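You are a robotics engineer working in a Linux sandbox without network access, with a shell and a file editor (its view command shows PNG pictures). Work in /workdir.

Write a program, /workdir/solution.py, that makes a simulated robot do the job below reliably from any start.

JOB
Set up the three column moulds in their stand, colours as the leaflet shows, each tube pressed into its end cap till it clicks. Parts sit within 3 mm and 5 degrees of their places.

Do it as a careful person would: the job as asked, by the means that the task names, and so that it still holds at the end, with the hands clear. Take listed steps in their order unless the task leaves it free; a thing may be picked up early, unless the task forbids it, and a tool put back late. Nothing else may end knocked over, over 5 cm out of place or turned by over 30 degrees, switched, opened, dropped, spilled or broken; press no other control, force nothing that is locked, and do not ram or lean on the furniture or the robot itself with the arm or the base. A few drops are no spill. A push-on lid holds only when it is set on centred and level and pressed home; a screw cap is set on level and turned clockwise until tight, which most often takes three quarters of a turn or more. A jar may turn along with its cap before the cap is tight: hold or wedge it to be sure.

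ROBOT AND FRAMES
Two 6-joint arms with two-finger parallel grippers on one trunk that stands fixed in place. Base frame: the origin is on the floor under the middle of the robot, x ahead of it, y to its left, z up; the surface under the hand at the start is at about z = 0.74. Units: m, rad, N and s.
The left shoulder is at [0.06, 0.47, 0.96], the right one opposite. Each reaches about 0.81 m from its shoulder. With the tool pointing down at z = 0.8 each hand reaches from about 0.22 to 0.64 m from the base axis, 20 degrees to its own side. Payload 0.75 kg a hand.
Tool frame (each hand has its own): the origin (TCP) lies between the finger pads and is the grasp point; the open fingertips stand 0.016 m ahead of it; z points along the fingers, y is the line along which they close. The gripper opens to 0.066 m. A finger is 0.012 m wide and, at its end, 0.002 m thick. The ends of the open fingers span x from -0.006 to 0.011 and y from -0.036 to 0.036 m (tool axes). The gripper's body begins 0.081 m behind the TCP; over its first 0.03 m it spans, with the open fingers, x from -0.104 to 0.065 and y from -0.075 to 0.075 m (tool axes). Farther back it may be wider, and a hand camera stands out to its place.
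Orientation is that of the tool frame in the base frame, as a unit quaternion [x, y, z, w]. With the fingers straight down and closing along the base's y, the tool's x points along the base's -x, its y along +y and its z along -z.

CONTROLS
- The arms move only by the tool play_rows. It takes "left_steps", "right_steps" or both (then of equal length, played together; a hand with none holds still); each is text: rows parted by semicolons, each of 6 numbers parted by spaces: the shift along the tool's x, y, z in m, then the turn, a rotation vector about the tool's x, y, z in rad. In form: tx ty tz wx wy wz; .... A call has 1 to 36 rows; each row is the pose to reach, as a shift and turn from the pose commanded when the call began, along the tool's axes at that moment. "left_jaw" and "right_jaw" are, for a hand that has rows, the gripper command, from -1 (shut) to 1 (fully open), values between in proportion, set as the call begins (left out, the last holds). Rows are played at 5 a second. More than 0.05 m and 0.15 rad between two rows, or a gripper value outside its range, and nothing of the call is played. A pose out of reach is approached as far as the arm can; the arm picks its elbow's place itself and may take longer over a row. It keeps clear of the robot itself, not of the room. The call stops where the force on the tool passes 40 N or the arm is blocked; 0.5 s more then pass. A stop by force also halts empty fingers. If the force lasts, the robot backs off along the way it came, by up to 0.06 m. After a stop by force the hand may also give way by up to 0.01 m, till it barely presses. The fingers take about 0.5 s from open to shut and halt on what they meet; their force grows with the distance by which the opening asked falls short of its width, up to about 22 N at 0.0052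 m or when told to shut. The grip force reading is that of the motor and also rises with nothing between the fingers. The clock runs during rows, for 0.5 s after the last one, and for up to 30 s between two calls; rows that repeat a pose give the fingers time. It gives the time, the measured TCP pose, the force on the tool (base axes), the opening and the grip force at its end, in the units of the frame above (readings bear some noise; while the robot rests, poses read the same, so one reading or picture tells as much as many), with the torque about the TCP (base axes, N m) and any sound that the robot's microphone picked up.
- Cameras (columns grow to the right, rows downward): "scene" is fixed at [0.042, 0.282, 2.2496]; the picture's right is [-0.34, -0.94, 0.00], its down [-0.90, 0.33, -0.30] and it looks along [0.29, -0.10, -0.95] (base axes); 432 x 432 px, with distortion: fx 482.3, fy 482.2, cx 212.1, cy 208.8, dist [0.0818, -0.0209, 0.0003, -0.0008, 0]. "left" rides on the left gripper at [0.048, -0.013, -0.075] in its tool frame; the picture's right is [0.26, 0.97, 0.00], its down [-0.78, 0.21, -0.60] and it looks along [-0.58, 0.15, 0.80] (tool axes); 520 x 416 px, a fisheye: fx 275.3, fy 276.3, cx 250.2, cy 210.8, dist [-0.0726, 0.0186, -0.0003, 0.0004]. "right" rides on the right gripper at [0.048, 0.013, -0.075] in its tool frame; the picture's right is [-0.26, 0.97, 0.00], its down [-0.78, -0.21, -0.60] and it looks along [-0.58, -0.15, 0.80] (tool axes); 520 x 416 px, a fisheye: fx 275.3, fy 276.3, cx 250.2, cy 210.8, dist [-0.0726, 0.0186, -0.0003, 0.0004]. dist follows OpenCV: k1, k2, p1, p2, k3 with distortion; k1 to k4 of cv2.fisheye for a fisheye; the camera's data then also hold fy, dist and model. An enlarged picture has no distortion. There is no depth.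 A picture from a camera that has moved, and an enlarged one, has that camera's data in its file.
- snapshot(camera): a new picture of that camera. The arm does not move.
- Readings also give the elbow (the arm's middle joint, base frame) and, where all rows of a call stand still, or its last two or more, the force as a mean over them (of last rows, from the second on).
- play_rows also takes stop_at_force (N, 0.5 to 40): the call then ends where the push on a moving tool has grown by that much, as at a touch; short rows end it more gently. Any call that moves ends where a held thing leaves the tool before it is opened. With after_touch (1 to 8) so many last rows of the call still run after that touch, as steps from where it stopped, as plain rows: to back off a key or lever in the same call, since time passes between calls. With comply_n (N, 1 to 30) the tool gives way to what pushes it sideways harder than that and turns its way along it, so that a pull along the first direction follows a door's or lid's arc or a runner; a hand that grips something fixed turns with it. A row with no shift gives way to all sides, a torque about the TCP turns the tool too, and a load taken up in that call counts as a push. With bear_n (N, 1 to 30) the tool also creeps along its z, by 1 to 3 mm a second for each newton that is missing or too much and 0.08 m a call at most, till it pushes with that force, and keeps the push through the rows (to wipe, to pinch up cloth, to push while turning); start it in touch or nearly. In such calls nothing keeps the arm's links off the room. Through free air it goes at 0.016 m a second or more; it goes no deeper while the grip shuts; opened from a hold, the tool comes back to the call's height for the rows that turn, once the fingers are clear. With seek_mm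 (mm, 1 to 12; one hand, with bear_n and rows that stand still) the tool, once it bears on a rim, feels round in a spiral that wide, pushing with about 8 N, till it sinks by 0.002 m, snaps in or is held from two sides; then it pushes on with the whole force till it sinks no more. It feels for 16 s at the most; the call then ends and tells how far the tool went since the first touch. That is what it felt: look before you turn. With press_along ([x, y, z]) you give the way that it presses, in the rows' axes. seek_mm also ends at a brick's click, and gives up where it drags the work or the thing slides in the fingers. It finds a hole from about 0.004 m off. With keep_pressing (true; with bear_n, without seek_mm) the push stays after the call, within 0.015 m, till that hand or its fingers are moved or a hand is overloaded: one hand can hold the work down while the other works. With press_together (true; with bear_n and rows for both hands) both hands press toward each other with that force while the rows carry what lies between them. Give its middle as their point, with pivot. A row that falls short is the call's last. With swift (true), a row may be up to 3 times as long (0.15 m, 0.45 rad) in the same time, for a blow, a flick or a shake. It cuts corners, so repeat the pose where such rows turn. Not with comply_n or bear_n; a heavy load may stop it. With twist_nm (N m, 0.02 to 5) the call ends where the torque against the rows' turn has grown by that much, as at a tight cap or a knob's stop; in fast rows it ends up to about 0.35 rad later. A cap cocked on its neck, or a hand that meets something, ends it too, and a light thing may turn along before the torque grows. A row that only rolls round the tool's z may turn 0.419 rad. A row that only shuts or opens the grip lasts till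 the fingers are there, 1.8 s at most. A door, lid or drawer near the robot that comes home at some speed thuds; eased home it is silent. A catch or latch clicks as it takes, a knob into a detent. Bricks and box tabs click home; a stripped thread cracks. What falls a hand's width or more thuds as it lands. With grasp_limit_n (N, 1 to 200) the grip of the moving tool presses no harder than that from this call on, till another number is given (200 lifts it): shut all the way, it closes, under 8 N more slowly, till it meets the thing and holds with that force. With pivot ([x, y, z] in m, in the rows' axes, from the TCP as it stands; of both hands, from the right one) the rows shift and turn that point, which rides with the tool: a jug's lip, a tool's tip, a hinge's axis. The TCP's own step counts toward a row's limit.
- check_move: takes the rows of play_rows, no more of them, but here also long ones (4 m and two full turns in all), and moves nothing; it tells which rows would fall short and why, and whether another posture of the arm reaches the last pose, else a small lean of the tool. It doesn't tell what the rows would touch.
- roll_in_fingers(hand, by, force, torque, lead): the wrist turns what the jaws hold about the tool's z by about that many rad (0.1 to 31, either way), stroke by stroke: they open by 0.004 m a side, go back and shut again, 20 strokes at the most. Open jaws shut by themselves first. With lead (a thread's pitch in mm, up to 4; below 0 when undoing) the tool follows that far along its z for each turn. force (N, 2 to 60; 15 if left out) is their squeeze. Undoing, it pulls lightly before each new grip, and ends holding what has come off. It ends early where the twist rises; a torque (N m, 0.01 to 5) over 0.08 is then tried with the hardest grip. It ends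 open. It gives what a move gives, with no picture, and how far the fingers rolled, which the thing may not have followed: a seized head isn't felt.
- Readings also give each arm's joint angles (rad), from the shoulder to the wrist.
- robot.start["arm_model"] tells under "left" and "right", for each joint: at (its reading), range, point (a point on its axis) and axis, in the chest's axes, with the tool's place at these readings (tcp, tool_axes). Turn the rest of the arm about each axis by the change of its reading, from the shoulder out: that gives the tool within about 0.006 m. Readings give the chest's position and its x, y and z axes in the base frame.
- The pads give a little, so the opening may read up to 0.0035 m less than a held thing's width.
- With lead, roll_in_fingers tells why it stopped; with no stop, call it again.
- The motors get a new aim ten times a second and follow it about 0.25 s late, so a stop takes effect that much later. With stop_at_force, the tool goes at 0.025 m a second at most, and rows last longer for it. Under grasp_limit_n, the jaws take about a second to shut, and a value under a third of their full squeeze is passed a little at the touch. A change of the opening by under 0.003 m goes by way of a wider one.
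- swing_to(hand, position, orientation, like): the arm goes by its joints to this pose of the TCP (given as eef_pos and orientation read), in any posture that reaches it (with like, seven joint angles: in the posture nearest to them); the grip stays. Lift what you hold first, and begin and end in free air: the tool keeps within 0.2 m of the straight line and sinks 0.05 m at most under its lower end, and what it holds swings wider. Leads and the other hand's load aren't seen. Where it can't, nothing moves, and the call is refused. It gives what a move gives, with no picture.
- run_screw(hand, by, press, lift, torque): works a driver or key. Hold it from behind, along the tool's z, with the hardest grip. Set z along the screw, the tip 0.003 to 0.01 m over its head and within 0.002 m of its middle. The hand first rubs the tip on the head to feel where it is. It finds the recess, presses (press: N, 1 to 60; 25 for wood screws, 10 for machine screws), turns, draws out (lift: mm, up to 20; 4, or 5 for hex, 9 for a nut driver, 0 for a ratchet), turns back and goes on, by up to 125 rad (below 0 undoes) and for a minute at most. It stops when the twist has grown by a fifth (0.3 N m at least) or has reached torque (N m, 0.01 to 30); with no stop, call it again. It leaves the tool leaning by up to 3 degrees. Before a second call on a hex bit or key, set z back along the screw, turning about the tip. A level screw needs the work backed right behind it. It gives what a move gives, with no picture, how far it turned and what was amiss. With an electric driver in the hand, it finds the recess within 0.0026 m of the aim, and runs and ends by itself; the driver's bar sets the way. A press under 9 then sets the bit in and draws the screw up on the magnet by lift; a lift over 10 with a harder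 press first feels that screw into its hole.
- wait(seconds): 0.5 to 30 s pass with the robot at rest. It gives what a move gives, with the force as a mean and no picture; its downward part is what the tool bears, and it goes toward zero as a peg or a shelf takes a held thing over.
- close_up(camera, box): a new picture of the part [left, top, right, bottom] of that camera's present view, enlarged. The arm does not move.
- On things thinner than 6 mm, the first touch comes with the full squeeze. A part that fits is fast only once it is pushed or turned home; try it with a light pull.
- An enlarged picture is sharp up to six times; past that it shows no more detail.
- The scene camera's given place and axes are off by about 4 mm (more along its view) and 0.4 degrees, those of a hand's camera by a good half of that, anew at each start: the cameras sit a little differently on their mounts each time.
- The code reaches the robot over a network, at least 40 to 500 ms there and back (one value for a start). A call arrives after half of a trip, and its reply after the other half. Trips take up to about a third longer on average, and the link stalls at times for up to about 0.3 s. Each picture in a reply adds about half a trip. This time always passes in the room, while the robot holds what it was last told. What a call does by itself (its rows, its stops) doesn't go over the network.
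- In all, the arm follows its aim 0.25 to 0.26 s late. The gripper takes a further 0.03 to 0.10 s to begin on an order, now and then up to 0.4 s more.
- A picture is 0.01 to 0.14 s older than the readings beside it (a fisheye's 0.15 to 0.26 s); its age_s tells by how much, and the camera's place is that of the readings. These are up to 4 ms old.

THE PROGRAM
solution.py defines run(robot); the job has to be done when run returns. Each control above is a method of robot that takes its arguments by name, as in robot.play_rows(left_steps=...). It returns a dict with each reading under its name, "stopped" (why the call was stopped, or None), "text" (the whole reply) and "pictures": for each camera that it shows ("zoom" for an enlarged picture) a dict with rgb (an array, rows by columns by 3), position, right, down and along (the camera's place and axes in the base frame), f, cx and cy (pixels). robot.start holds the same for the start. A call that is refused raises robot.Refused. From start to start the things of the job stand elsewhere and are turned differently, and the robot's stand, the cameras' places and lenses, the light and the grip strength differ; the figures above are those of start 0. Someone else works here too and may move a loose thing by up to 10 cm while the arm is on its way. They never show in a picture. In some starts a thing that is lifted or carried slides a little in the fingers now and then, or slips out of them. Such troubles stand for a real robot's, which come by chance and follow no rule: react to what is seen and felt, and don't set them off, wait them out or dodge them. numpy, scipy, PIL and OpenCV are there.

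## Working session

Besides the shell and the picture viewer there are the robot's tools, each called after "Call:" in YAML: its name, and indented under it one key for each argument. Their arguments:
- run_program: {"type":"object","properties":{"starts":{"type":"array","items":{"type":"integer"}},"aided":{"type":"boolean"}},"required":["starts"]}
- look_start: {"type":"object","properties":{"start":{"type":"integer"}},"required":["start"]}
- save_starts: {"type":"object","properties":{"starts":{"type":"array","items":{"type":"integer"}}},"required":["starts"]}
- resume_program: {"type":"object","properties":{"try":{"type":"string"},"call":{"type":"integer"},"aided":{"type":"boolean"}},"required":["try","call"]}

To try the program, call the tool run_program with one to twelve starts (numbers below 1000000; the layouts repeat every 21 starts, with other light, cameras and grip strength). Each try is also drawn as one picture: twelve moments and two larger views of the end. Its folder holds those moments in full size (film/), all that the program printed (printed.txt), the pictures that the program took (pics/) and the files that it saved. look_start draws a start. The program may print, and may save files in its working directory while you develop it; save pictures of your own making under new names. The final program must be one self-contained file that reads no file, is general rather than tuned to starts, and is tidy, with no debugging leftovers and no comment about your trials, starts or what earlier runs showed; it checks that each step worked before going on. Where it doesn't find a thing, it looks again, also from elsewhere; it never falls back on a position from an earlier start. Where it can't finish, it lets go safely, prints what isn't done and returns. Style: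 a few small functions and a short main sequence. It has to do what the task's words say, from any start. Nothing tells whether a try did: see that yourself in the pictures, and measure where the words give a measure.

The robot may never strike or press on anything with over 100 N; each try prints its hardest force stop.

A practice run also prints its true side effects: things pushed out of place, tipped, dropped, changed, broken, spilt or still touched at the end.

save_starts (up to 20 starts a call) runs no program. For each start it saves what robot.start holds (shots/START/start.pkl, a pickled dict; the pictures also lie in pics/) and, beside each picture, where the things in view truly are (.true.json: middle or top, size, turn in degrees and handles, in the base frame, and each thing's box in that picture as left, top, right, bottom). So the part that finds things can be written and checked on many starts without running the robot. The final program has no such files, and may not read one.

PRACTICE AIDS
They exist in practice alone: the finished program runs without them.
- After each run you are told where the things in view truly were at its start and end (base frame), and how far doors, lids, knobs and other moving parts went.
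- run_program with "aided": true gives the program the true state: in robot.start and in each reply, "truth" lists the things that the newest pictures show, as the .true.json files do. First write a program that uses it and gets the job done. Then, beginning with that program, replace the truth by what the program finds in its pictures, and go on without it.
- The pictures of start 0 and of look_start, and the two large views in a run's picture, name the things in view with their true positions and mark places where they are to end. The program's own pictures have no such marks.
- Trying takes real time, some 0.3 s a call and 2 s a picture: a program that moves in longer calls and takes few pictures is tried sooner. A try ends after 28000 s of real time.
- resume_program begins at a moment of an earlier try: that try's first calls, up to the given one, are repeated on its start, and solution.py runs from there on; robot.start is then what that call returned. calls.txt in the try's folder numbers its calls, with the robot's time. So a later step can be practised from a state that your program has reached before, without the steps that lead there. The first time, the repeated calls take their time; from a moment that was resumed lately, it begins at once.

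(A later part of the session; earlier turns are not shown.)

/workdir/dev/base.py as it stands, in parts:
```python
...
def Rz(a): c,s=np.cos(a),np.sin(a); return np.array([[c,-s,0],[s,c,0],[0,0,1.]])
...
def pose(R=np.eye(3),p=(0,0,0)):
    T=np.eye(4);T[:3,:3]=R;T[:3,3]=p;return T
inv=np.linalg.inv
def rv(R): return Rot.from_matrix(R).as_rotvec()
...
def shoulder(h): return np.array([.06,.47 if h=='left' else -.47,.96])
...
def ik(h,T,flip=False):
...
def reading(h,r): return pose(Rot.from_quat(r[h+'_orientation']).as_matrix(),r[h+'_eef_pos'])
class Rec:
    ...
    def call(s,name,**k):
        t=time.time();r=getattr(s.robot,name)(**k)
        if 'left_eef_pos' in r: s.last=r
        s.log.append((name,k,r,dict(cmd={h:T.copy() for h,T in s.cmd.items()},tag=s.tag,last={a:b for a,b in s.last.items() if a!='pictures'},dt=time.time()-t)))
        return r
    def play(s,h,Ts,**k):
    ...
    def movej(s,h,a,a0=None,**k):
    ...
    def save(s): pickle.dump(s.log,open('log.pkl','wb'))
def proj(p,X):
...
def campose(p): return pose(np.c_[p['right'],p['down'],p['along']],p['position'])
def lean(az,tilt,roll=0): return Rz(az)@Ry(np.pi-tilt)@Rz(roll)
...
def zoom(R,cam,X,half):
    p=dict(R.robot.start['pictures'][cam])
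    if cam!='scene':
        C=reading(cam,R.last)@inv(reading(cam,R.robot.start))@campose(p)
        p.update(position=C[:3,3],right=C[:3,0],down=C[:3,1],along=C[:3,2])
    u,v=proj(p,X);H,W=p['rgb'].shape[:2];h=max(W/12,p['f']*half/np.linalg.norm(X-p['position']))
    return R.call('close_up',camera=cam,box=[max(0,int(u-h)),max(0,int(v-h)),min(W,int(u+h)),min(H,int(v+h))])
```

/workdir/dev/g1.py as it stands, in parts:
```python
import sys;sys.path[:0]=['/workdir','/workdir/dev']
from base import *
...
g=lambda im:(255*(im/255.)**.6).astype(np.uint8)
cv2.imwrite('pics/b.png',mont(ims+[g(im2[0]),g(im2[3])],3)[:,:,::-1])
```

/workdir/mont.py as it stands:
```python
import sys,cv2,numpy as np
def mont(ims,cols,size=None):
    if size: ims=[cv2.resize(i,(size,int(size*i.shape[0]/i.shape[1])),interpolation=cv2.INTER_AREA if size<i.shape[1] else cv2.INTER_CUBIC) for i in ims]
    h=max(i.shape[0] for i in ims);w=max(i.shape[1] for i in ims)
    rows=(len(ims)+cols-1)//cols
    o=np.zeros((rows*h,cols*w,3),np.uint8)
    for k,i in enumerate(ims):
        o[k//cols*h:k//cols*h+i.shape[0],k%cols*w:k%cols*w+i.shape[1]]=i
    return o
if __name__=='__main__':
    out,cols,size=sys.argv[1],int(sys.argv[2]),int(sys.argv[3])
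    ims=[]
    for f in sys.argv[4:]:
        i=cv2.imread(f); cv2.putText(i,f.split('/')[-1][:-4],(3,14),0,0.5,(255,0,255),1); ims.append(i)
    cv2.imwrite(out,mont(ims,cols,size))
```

```bash
cd /workdir; cat > dev/g2.py <<'E'
import sys;sys.path[:0]=['/workdir','/workdir/dev']
from base import *
from mont import mont
L=pickle.load(open('runs/007_start6/log.pkl','rb'))
ims=[]
for i,(n,a,r,m) in enumerate(L):
    if n=='close_up':
        print(i,m['tag'],a['camera'],end='; ')
        if a['camera']!='scene' or m['tag'] in('guide',):
            im=r['pictures']['zoom']['rgb'].copy();cv2.putText(im,f"{i} {m['tag']}",(3,18),0,.7,(255,0,255),2);ims.append(im)
cv2.imwrite('pics/b.png',mont(ims,5,380)[:,:,::-1])
E
python3 dev/g2.py
```

```text
3 cap scene; 4 tube scene; 5 yoke scene; 6 yokeend scene; 7 stand scene; 8 post scene; 9 guide scene; 10 rod scene; 11 disc scene; 12 stand scene; 13 post scene; 16 cap left; 19 cap left; 22 tube left; 25 yoke left; 28 yoke left; 31 yokeend left; 34 yokeend left; 37 stand left; 40 post left; 43 post left; 47 guide right; 50 guide right; 53 rod right; 56 disc right; 59 disc right; 62 stand right; 65 stand right; 68 post right; 71 post right; 
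```

View /workdir/pics/b.png

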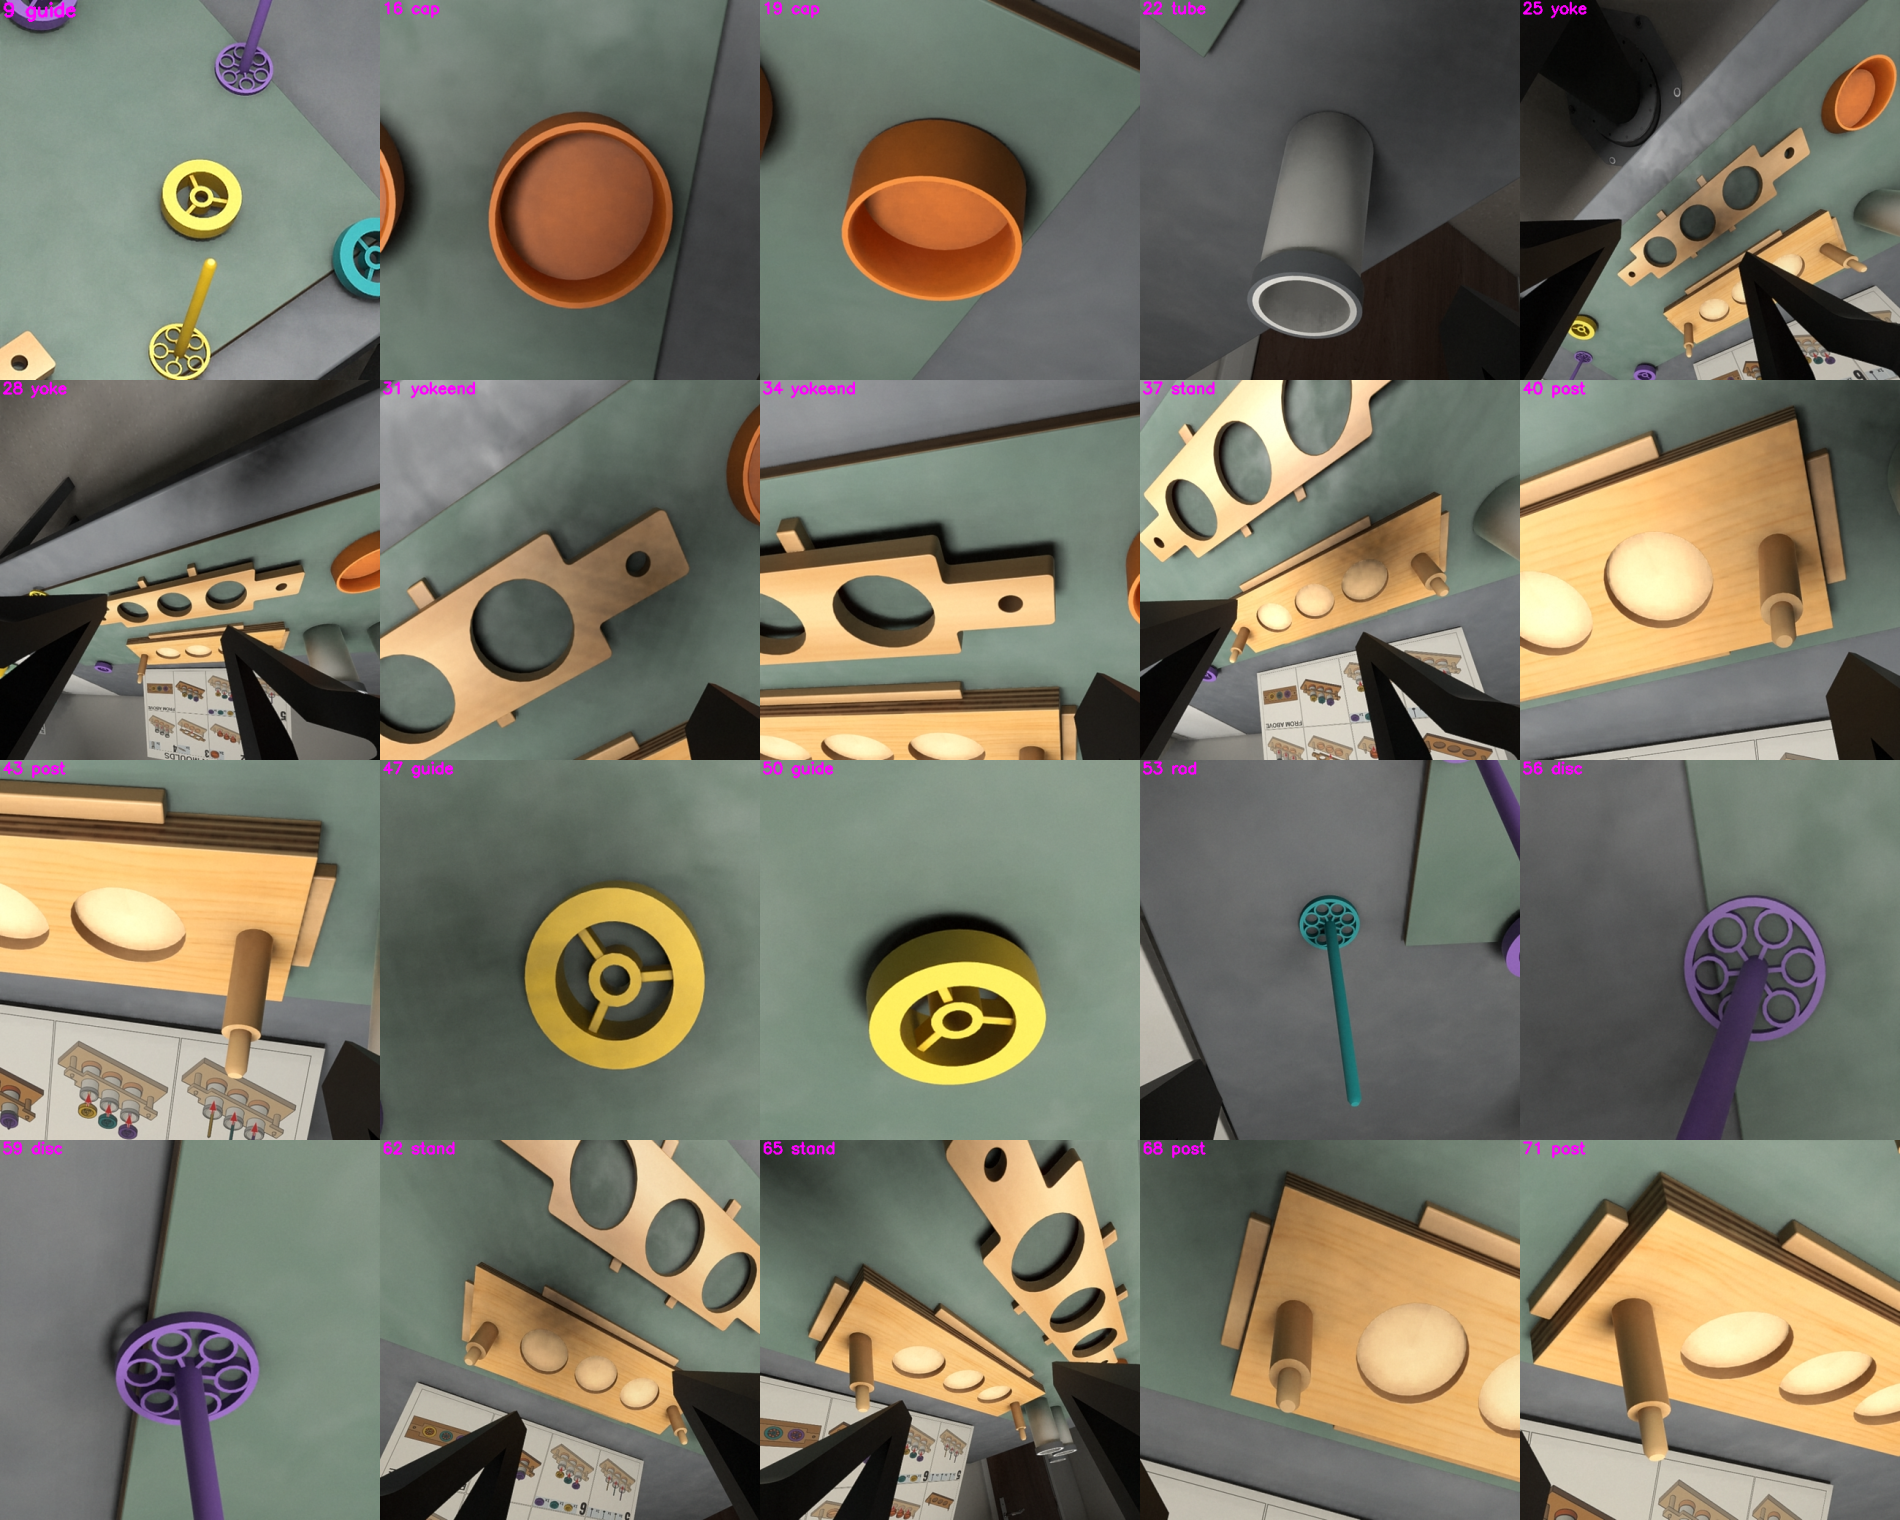

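```bash
cd /workdir; cat > dev/vis.py <<'E'
from base import *
from collections import namedtuple
MM=.001
Solid=namedtuple('Solid','z0 z1 size holes floor y',defaults=((),-1,0))
def apply(T,X): return X@T[:3,:3].T+T[:3,3]
def unit(v): return v/np.linalg.norm(v,axis=-1,keepdims=True)
def outline(solids,eye,counts=None):
    P,D=[],[]
    def line(a,b,n):
        a,b=np.array(a,float),np.array(b,float);P.append(a+np.outer((np.arange(n)+1)/(n+1),b-a));D.append(np.tile(unit(b-a),(n,1)))
    def ring(y,z,r):
        n=60 if r>12 else 16;t=(np.arange(n)+.5)*2*np.pi/n
        P.append(np.c_[r*np.cos(t),y+r*np.sin(t),z+0*t]);D.append(np.c_[-np.sin(t),np.cos(t),0*t])
    for s,s0 in zip(solids,counts or solids):
        if np.isscalar(s.size):
            ring(s.y,s.z0,s.size);ring(s.y,s.z1,s.size)
            d=np.hypot(eye[0],eye[1]-s.y);a=np.arctan2(eye[1]-s.y,eye[0]);b=np.arccos(min(1,s.size/d))
            for t in(a-b,a+b):
                x,y=s.size*np.cos(t),s.y+s.size*np.sin(t);line((x,y,s.z0),(x,y,s.z1),int((s0.z1-s0.z0)/3))
        else:
            for z in(s.z0,s.z1):
                for k in(-1,1):
                    w,l=s.size
                    line((k*w,s.y-l,z),(k*w,s.y+l,z),int(s0.size[1]/2.5));line((-w,s.y+k*l,z),(w,s.y+k*l,z),int(s0.size[0]/2.5))
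        for y,r in s.holes: ring(y,s.z1,r);ring(y,max(s.z0,s.floor),r)
    return np.vstack(P),np.vstack(D)
def hidden(solids,P,eye,e=.25):
    D=eye-P;D[np.abs(D)<1e-9]=1e-9;out=np.zeros(len(P),bool)
    for s in solids:
        half=(s.size,s.size) if np.isscalar(s.size) else s.size
        ta=(np.array([-half[0],s.y-half[1],s.z0])+e-P)/D;tb=(np.array([half[0],s.y+half[1],s.z1])-e-P)/D
        t0=np.minimum(ta,tb).max(1).clip(0);t1=np.maximum(ta,tb).min(1).clip(None,1)
        if np.isscalar(s.size):
            q=P[:,:2]-(0,s.y);a=(D[:,:2]**2).sum(1);m=-(q*D[:,:2]).sum(1)/a
            h=np.sqrt((m*m-((q*q).sum(1)-(s.size-e)**2)/a).clip(0));t0=np.maximum(t0,m-h);t1=np.minimum(t1,m+h)
        hit=t1>t0;ends=P+np.stack([t0,t1])[...,None]*D
        for y,r in s.holes: hit&=~((np.hypot(ends[...,0],ends[...,1]-y)<r+e)&(ends[...,2]>s.floor-e)).all(0)
        out|=hit
    return out
class View:
    def __init__(s,p,T=None):
        s.p=p;s.T=campose(p) if T is None else T;s.rgb=p['rgb'];s.img=np.sqrt(p['rgb'].astype(np.float32))*16
        s.T[:3,:3]=Rot.from_matrix(s.T[:3,:3]).as_matrix()
    def project(s,X): return proj(dict(s.p,position=s.T[:3,3],right=s.T[:3,0],down=s.T[:3,1],along=s.T[:3,2]),X)
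def samples(v,solids,T,others=()):
    eye=apply(inv(T),v.T[:3,3])/MM
    P,D=outline(solids,eye);ok=~hidden(solids,P,eye)
    X=apply(T,P*MM)
    for so,To in others: ok&=~hidden(so,apply(inv(To),X)/MM,apply(inv(To),v.T[:3,3])/MM)
    uv=v.project(X);t=unit(v.project(apply(T,(P+.1*D)*MM))-uv);H,W=v.rgb.shape[:2]
    ok&=(uv>4).all(1)&(uv<(W-5,H-5)).all(1)
    return P[ok]*MM,uv[ok],np.c_[-t[:,1],t[:,0]][ok],np.flatnonzero(ok)
def edges(v,uv,n,reach):
    s=np.arange(-np.ceil(reach)-2,np.ceil(reach)+2.1,.5);t=np.c_[n[:,1],-n[:,0]]
    g=(uv[:,None]+s[:,None]*n[:,None]).astype(np.float32)
    a,b,c=[cv2.remap(v.img,g+np.float32(k*t[:,None]),None,cv2.INTER_CUBIC,borderMode=cv2.BORDER_REPLICATE) for k in(-1.5,0,1.5)]
    prof=(a+b+c)/3
    m=np.linalg.norm(prof[:,4:]-prof[:,:-4],axis=2);along=np.linalg.norm(a-c,axis=2)[:,3:-3]/1.5
    l,c,r=m[:,:-2],m[:,1:-1],m[:,2:];s=s[3:-3]
    peak=(c>=l)&(c>r)&(c>7)&(along<.45*c)
    w=peak*c/(c+25)*np.exp(-.5*(s/(.6*reach))**2);k=w.argmax(1);i=np.arange(len(uv))
    off=s[k]+.25*((l-r)/np.minimum(l+r-2*c,-1e-6))[i,k]
    return np.where(peak[i,k],off,0),(peak*c/(c+15))[i,k]
def nudge(T,d,pivot):
    R=Rot.from_rotvec(d[3:]).as_matrix();return pose(R,pivot+d[:3]-R@pivot)@T
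def refine(views,solids,T,sigma=(.02,)*3+(.2,)*3,reaches=(8,8,5,5,3,3,2,2,1.5,1.5),others=(),prior=None):
    prior=T if prior is None else prior
    for reach in reaches:
        A=np.diag(1/np.square(sigma));b=A@np.r_[prior[:3,3]-T[:3,3],rv(prior[:3,:3]@T[:3,:3].T)];good=total=0
        for v in views:
            P,uv,n,_=samples(v,solids,T,others)
            if len(P)<5: continue
            off,w=edges(v,uv,n,reach);X=apply(T,P)
            G=np.stack([((v.project(X+1e-5*e)-uv)*n).sum(1)/1e-5 for e in np.eye(3)],1)
            J=np.c_[G,np.cross(X-T[:3,3],G)]
            good+=((w>0)&(abs(off)<.8)).sum();total+=len(P)
            w=w/(1+(off/(.35*reach))**2)
            A=A+J.T@(J*w[:,None]);b=b+J.T@(w*off)
        T=nudge(T,np.linalg.solve(A,b),T[:3,3])
    return T,good/max(total,1),A
def coarse(v,solids,guesses,spread,others=(),cell=.0012,keep=4):
    eye=v.T[:3,3];mid=np.array([0,0,solids[0].z1*MM/2]);dist=np.linalg.norm(apply(guesses[0],mid)-eye)
    k=min(1,dist/v.p['f']/cell);im=cv2.GaussianBlur(cv2.resize(v.img,None,fx=k,fy=k,interpolation=cv2.INTER_AREA),(0,0),.6)
    gx,gy=cv2.Sobel(im,-1,1,0)/4,cv2.Sobel(im,-1,0,1)/4
    F=np.dstack([(gx*gx-gy*gy).sum(2),(2*gx*gy).sum(2)])/((gx*gx+gy*gy).sum(2)+400)[...,None]
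    r=int(spread/dist*v.p['f']*k)+1;F=cv2.copyMakeBorder(F,r,r+2,r,r+2,cv2.BORDER_CONSTANT);found=[]
    for T in guesses:
        P,uv,n,_=samples(v,solids,T,others)
        if len(P)<10: continue
        q=np.round((uv+.5)*k-.5).astype(int).clip(0);lo=q.min(0);size=q.max(0)-lo+1
        tpl=np.zeros((size[1],size[0],2),np.float32);np.add.at(tpl,(q[:,1]-lo[1],q[:,0]-lo[0]),np.c_[n[:,0]**2-n[:,1]**2,2*n[:,0]*n[:,1]])
        S=cv2.matchTemplate(F[lo[1]:lo[1]+size[1]+2*r,lo[0]:lo[0]+size[0]+2*r],tpl,cv2.TM_CCORR)/len(P)
        _,sc,_,at=cv2.minMaxLoc(S);X=apply(T,P.mean(0));u=v.project(X)
        G=np.stack([(v.project(X+1e-5*e)-u)/1e-5 for e in np.eye(3)],1);d=np.linalg.pinv(G)@((np.array(at)-r)/k)
        found.append((sc,nudge(T,np.r_[0,0,0,np.cross(X-eye,d)/np.sum((X-eye)**2)],eye)))
    return sorted(found,key=lambda f:-f[0])[:keep]
def search(v,solids,T,spread,turn=0,depth=0,others=(),**k):
    ax=unit(T[:3,3]-v.T[:3,3]);dist=np.linalg.norm(T[:3,3]-v.T[:3,3])
    G=[nudge(T,np.r_[ax*d*dist,ax*a],T[:3,3]) for a in np.arange(-turn,turn+1e-6,.02) for d in np.arange(-depth,depth+1e-6,.03)]
    c=coarse(v,solids,G,spread,others);c=coarse(v,solids,[nudge(c[0][1],np.r_[ax*d*dist,ax*a],c[0][1][:3,3]) for a in np.arange(-turn,turn+1e-6,.02) for d in np.arange(-depth,depth+1e-6,.02)],.01,others)
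    return max((refine([v],solids,g,others=others,**k) for _,g in c),key=lambda r:r[1])
def draw(v,items,others=()):
    im=v.rgb.copy()
    for so,T in items:
        P,uv,n,_=samples(v,so,T,others)
        if len(P)==0: continue
        off,w=edges(v,uv,n,1.5)
        for p,o,x in zip(uv,off,w): cv2.circle(im,tuple(np.round(p*16).astype(int)),20,(0,255,0) if x>0 and abs(o)<.8 else (255,0,0),-1,cv2.LINE_AA,4)
    return im
E
cat > dev/dims.py <<'E'
import sys;sys.path[:0]=['/workdir','/workdir/dev']
from vis import *
from mont import mont
from scipy.optimize import least_squares
L=pickle.load(open('runs/007_start6/log.pkl','rb'))
M={
'cap':(lambda h,ri,f:[Solid(0,h,28.5,[(0,ri)],f)],[24,25.75,3],[(3,16,19),[.397,.407,.749]]),
'tube':(lambda r,ri,c,rc:[Solid(0,110,r,[(0,ri)]),Solid(c,110,rc,[(0,r)])],[25,22,100,27.5],[(4,22),[.635,.527,.74]]),
'guide':(lambda f,ri,rh,rb,hz:[Solid(f,21,27.5,[(0,ri)]),Solid(0,f,21.3,[(0,ri)]),Solid(hz,21,rh,[(0,rb)])],[7,17.5,8,4.7,1],[(9,47,50),[.424,-.296,.749]]),
'disc':(lambda h,ri,r:[Solid(0,h,21,[(0,ri)]),Solid(h,146,r)],[4,18.5,4],[(11,56,59),[.491,-.393,.749]]),
'stand':(lambda h,w,p,r,f,y,hp,rp,rg:[Solid(0,h,(w,155),[(k*p,r) for k in(-1,0,1)],f)]+[s for k in(-1,1) for s in(Solid(h,hp,rp,y=k*y),Solid(hp,85,rg,y=k*y))],[18,55,70,29.5,12,135,68,9,5],[(7,8,13,37,40,43,62,65,68,71),[.552,.02,.749]]),
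'yoke':(lambda h,w,l,p,r,tw,y,rh:[Solid(0,h,(w,l),[(k*p,r) for k in(-1,0,1)])]+[Solid(0,h,(tw,(155-l)/2),[(k*y,rh)],y=k*(155+l)/2) for k in(-1,1)],[12,34,107,70,26,17,135,6],[(5,6,25,28,31,34),[.397,.02,.759]]),
}
ims=[]
for name in sys.argv[1:]:
    f,x,(idx,X)=M[name];x=np.array(x,float);c0=f(*x)
    V=[View(L[i][2]['pictures']['zoom']) for i in idx]
    for rnd in range(2):
      Ts=[search(v,f(*x),pose(p=X),.035,.08,.06)[0] for v in V]
      for reach in(8,6,4,3,2,1.5):
        obs=[]
        for v,T in zip(V,Ts):
            eye=apply(inv(T),v.T[:3,3])/MM;P,D=outline(f(*x),eye,c0);ok=~hidden(f(*x),P,eye)
            uv=v.project(apply(T,P*MM));t=unit(v.project(apply(T,(P+.1*D)*MM))-uv);n=np.c_[-t[:,1],t[:,0]];ok&=(uv>5).all(1)&(uv<v.rgb.shape[0]-5).all(1)
            off,w=edges(v,uv[ok],n[ok],reach);obs.append((ok,uv[ok]+off[:,None]*n[ok],n[ok],w,eye))
        def res(z):
            return np.concatenate([((v.project(apply(nudge(T,z[len(x)+6*i:][:6]*1e-3,T[:3,3]),outline(f(*z[:len(x)]),o[4],c0)[0][o[0]]*MM))-o[1])*o[2]).sum(1)*o[3] for i,(v,T,o) in enumerate(zip(V,Ts,obs))]+[z[len(x):]*.002,(z[:len(x)]-x)*.05])
        z=least_squares(res,np.r_[x,np.zeros(6*len(V))],loss='cauchy',f_scale=reach*.25,max_nfev=8,x_scale='jac').x
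        Ts=[nudge(T,z[len(x)+6*i:][:6]*1e-3,T[:3,3]) for i,T in enumerate(Ts)];x=z[:len(x)]
    print(name,dict(zip(f.__code__.co_varnames,x.round(2).tolist())))
    for i,v,T in zip(idx,V,Ts):
        T,sc,A=refine([v],f(*x),T,reaches=(2,1.5))
        print('  ',i,'%.2f'%sc,((T[:3,3]-X)/MM).round(1),np.degrees(rv(T[:3,:3])).round(1))
        if i in(19,22,50,59,43,34,65,4):ims.append(draw(v,[(f(*x),T)]))
cv2.imwrite('pics/b.png',mont(ims,4,450)[:,:,::-1])
E
time python3 dev/dims.py cap tube guide disc stand yoke
```

```text
cap {'h': 23.64, 'ri': 26.49, 'f': 2.5}
   3 0.94 [-4.9 -0.4 -4.6] [-0.2 -0.8  4.5]
   16 0.85 [-1.4  5.   3.1] [ 1.5 -0.7 -6.4]
   19 0.93 [-0.5 -2.5  3.1] [ 0.8 -0.8 -3.7]
tube {'r': 25.15, 'ri': 21.99, 'c': 97.97, 'rc': 27.68}
   4 0.98 [  0.    0.2 -13.8] [-0.1 -0.1  1.3]
   22 0.95 [-0.7 -0.8  1.9] [ 1.1 -0.2 -0. ]
guide {'f': 7.86, 'ri': 18.07, 'rh': 8.18, 'rb': 5.02, 'hz': 6.28}
   9 0.65 [-7.8 -1.7 -3. ] [-0.5 -0.1 -3. ]
   47 0.67 [-1.4 13.   5.2] [ 2.5 -0.9 -4.8]
   50 0.72 [ 3.1 -2.1 11.4] [ 0.3 -2.5  1.7]
disc {'h': 3.93, 'ri': 18.56, 'r': 4.02}
   11 0.78 [ -5.5  -6.2 -11.1] [0.3 0.4 2.6]
   56 0.84 [ 2.7 10.7  2.1] [ 2.2 -1.3 -2.6]
   59 0.77 [ 4.3 -4.1  9.4] [ -0.1  -2.5 -10.5]
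stand {'h': 11.88, 'w': 55.14, 'p': 71.98, 'r': 29.06, 'f': 4.5, 'y': 134.97, 'hp': 62.12, 'rp': 8.91, 'rg': 4.98}
   7 0.85 [-8.1 -0.8  5.6] [-0.   0.4 -0.2]
   8 0.88 [-8.7 -0.7  6.7] [-0.1  0.4 -0.2]
   13 0.89 [-7.8 -1.1  4.3] [-0.1  0.2 -0.2]
   37 0.78 [-1.5  4.4  6.8] [ 1.1 -1.  -0.1]
   40 0.91 [-1.9  4.1  5. ] [ 1.1 -0.7 -0.4]
   43 0.89 [-6.2 -3.4  5.8] [ 0.6 -0.8 -1. ]
   62 0.78 [-5.8 10.5 14.4] [ 1.7 -0.5  2.7]
   65 0.88 [ 5.6 -6.7 16.6] [ 0.5 -2.5  0.2]
   68 0.85 [-8.8 10.8 17. ] [ 1.8 -0.7  2.6]
   71 0.90 [ 6.  -8.3 16.4] [ 0.1 -2.5  0.1]
yoke {'h': 12.25, 'w': 33.79, 'l': 106.03, 'p': 72.1, 'r': 25.81, 'tw': 15.85, 'y': 135.14, 'rh': 5.61}
   5 0.73 [  5.4  -8.7 -34.9] [ -7.4 -15.6  -1.2]
   6 0.92 [-7.  -0.4 -2.1] [ 0.1 -0.5 -0.1]
   25 0.81 [1.7 4.3 1.4] [ 1.  -2.4  0.1]
   28 0.86 [-3.4 -0.6  0.9] [ 0.6 -1.2 -0.7]
   31 0.91 [1.2 5.1 0.2] [ 1.2 -1.6 -0.3]
   34 0.93 [-4.5 -0.9  0.5] [ 0.6 -1.2 -0.8]
real	1m33.171s
user	1m56.167s
sys	0m0.214s
```

View /workdir/pics/b.png

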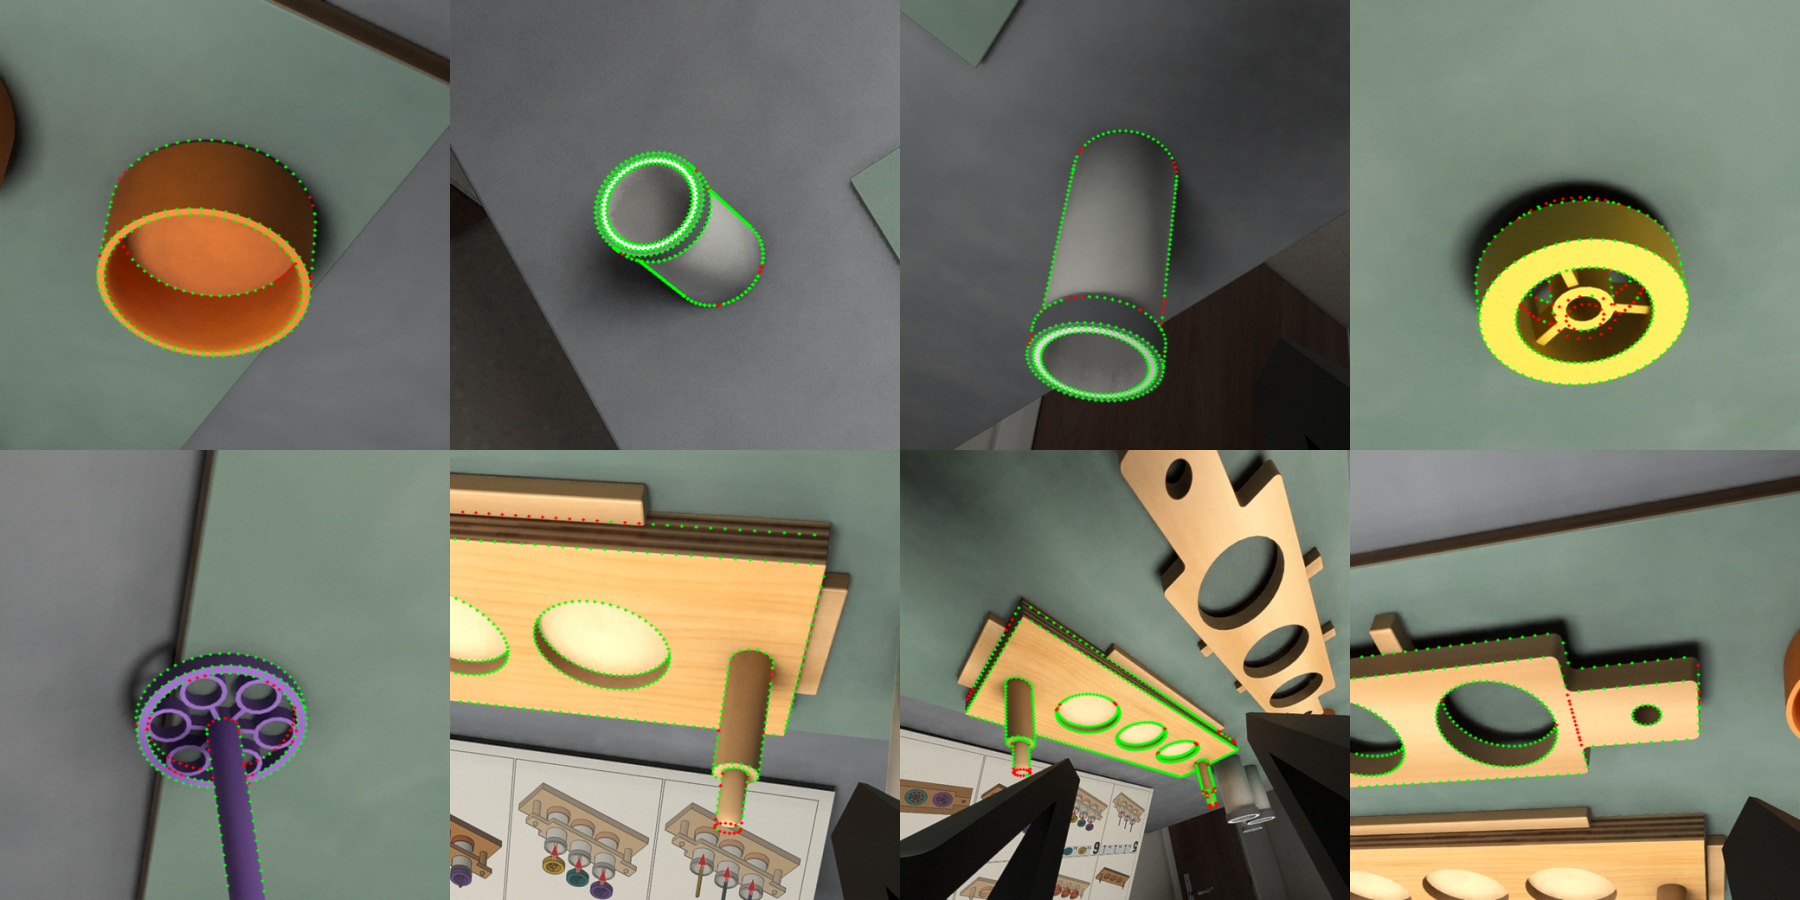

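```bash
cd /workdir
cat >> dev/vis.py <<'E'
STAND=[Solid(0,18,(55,155),[(k*72,29.05) for k in(-1,0,1)],10.5)]+[s for k in(-1,1) for s in(Solid(18,68,9,y=k*135),Solid(68,85,5,y=k*135))]
YOKE=[Solid(0,12,(34,106),[(k*72,25.8) for k in(-1,0,1)])]+[Solid(0,12,(16,24.5),[(k*135,5.6)],y=k*130.5) for k in(-1,1)]
CAP=[Solid(0,24,28.4,[(0,26.4)],2.7)]
TUBE=[Solid(0,110,25,[(0,22)]),Solid(98,110,27.5,[(0,25)])]
GUIDE=[Solid(8,21,27.5,[(0,18)]),Solid(0,8,21.3,[(0,18)]),Solid(6,21,8.2,[(0,5)])]
ROD=[Solid(0,4,21,[(0,18.5)]),Solid(4,146,4)]
E
cat > dev/e3.py <<'E'
def run(robot):
    R=Rec(robot);h='left'
    try:
        R.movej('right',[-.2,-.5,1.8,0,1.6,0])
        S=np.array([.552,.02,.77])
        d=S-shoulder(h);az=np.arctan2(d[1],d[0])
        T0=pose(lean(az,.75,2.9),S+[-.03,.03,.17]);a=ik(h,T0);print(a)
        R.movej(h,ik(h,pose(T0[:3,:3],T0[:3,3]+[-.1,.1,.08])))
        def at(x,y,z): return pose(T0[:3,:3],T0[:3,3]+Rz(az)@np.array([x,y,z])/1000)
        def shot(tag): R.tag=tag;R.call('close_up',camera=h,box=[130,40,390,300])
        R.movej(h,a);shot('arrive')
        for s in(.5,1,2,4,8): R.call('wait',seconds=s);shot(f'wait{s}')
        for ax in range(3):
            e=np.eye(3)[ax]
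            for v in(2,4,8,6,4,0):
                R.play(h,[at(*(v*e))]*3);shot(f'{ax} {v}')
            R.call('wait',seconds=8);shot('wait8')
        for v in((0,0,30),(0,0,0),(0,0,-30),(0,0,0),(0,30,0),(0,0,0),(0,-30,0),(0,0,0),(-30,0,0),(0,0,0)):
            R.play(h,[at(*v)]*3);shot(f'{v}')
            R.call('wait',seconds=10);shot('wait10')
        for j in (3,4,5):
            for v in (.15,0,-.15,0):
                R.movej(h,a+v*np.eye(6)[j]*(.6 if j==5 else 1));R.call('wait',seconds=5);shot(f'j{j} {v}')
    finally: R.save()
E
cat dev/base.py dev/e3.py > solution.py
cat > dev/g3.py <<'E'
import sys;sys.path[:0]=['/workdir','/workdir/dev']
from vis import *
from mont import mont
np.set_printoptions(suppress=True,linewidth=200,precision=1,floatmode='fixed',sign=' ')
L=pickle.load(open(sys.argv[1]+'/log.pkl','rb'));h='left'
S=pose(p=[.552,.02,.749]);d=S[:3,3]-shoulder(h);az=np.arctan2(d[1],d[0]);T=None;M=None
for n,a,r,m in L:
    if n!='close_up':continue
    v=View(r['pictures']['zoom']);rd=reading(h,m['last'])
    if M is None: M=inv(rd)@v.T;T0=m['cmd'][h]
    T,sc,A=search(v,STAND,S,.03,.08,.06) if T is None else search(v,STAND,T,.02,.02,0)
    true=S@inv(T)@v.T@inv(M);rc=v.T@inv(M)
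    f=lambda X:Rz(-az)@(X[:3,3]-T0[:3,3])*1000
    print('%-12s %.2f'%(m['tag'],sc),'rd',f(rd),'rc',f(rc),'true',f(true),'j-cmd',((ik(h,rc)-ik(h,m['cmd'][h]))*1000).round().astype(int),'true-j',((ik(h,true)-ik(h,rc))*1000).round().astype(int))
cv2.imwrite('pics/b.png',draw(v,[(STAND,T)])[:,:,::-1]);print(sum(m.get('dt',0) for *_,m in L),[(n,round(m['dt'],2)) for n,a,r,m in L[5:16]])
E
```

```text
(no output)
```

Call:
run_program:
  starts: [6]
  aided: true

```text
start 6: the program ran to its end; ended at 284 s after 132 calls; force stops 0; side effects: none; picture: runs/008_start6/film.png
truly, at the start (base frame, m): yoke middle [0.397, 0.02, 0.765], turned -90.0 degrees; end cap middle [0.397, 0.235, 0.761], turned -90.0 degrees; pull-through rod middle [0.491, -0.393, 0.824], turned 149.0 degrees; rod guide middle [0.622, -0.307, 0.759], turned 114.0 degrees; end cap middle [0.397, 0.321, 0.761], turned -90.0 degrees; pull-through rod middle [0.615, -0.459, 0.815], turned 66.0 degrees; rod guide middle [0.321, -0.366, 0.756], turned 8.0 degrees; end cap middle [0.397, 0.407, 0.761], turned -90.0 degrees; pull-through rod middle [0.345, -0.215, 0.824], turned -93.0 degrees; rod guide middle [0.424, -0.296, 0.759], turned 104.0 degrees; mould tube middle [0.542, 0.235, 0.804], turned 90.0 degrees; mould tube middle [0.542, 0.321, 0.804], turned 90.0 degrees; mould tube middle [0.635, 0.527, 0.795], turned -167.0 degrees; column mould board middle [0.482, 0.02, 0.749], turned -90.0 degrees; column stand middle [0.552, 0.02, 0.793], turned -90.0 degrees
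truly, at the end (base frame, m): yoke middle [0.397, 0.02, 0.765], turned -90.0 degrees; end cap middle [0.397, 0.235, 0.761], turned -90.0 degrees; pull-through rod middle [0.491, -0.393, 0.824], turned 149.0 degrees; rod guide middle [0.622, -0.307, 0.759], turned 114.0 degrees; end cap middle [0.397, 0.321, 0.761], turned -90.0 degrees; pull-through rod middle [0.615, -0.459, 0.815], turned 66.0 degrees; rod guide middle [0.321, -0.366, 0.756], turned 8.0 degrees; end cap middle [0.397, 0.407, 0.761], turned -90.0 degrees; pull-through rod middle [0.345, -0.215, 0.824], turned -93.0 degrees; rod guide middle [0.424, -0.296, 0.759], turned 104.0 degrees; mould tube middle [0.542, 0.235, 0.804], turned 90.0 degrees; mould tube middle [0.542, 0.321, 0.804], turned 90.0 degrees; mould tube middle [0.635, 0.527, 0.795], turned -167.0 degrees; column stand middle [0.552, 0.02, 0.793], turned -90.0 degrees; column mould board middle [0.482, 0.02, 0.749], turned -90.0 degrees; leaflet middle [0.793, 0.003, 0.873], turned -93.0 degrees
[-0.73697125  0.53942924  1.37284336 -0.00572058  0.47933048  2.90790787]
```

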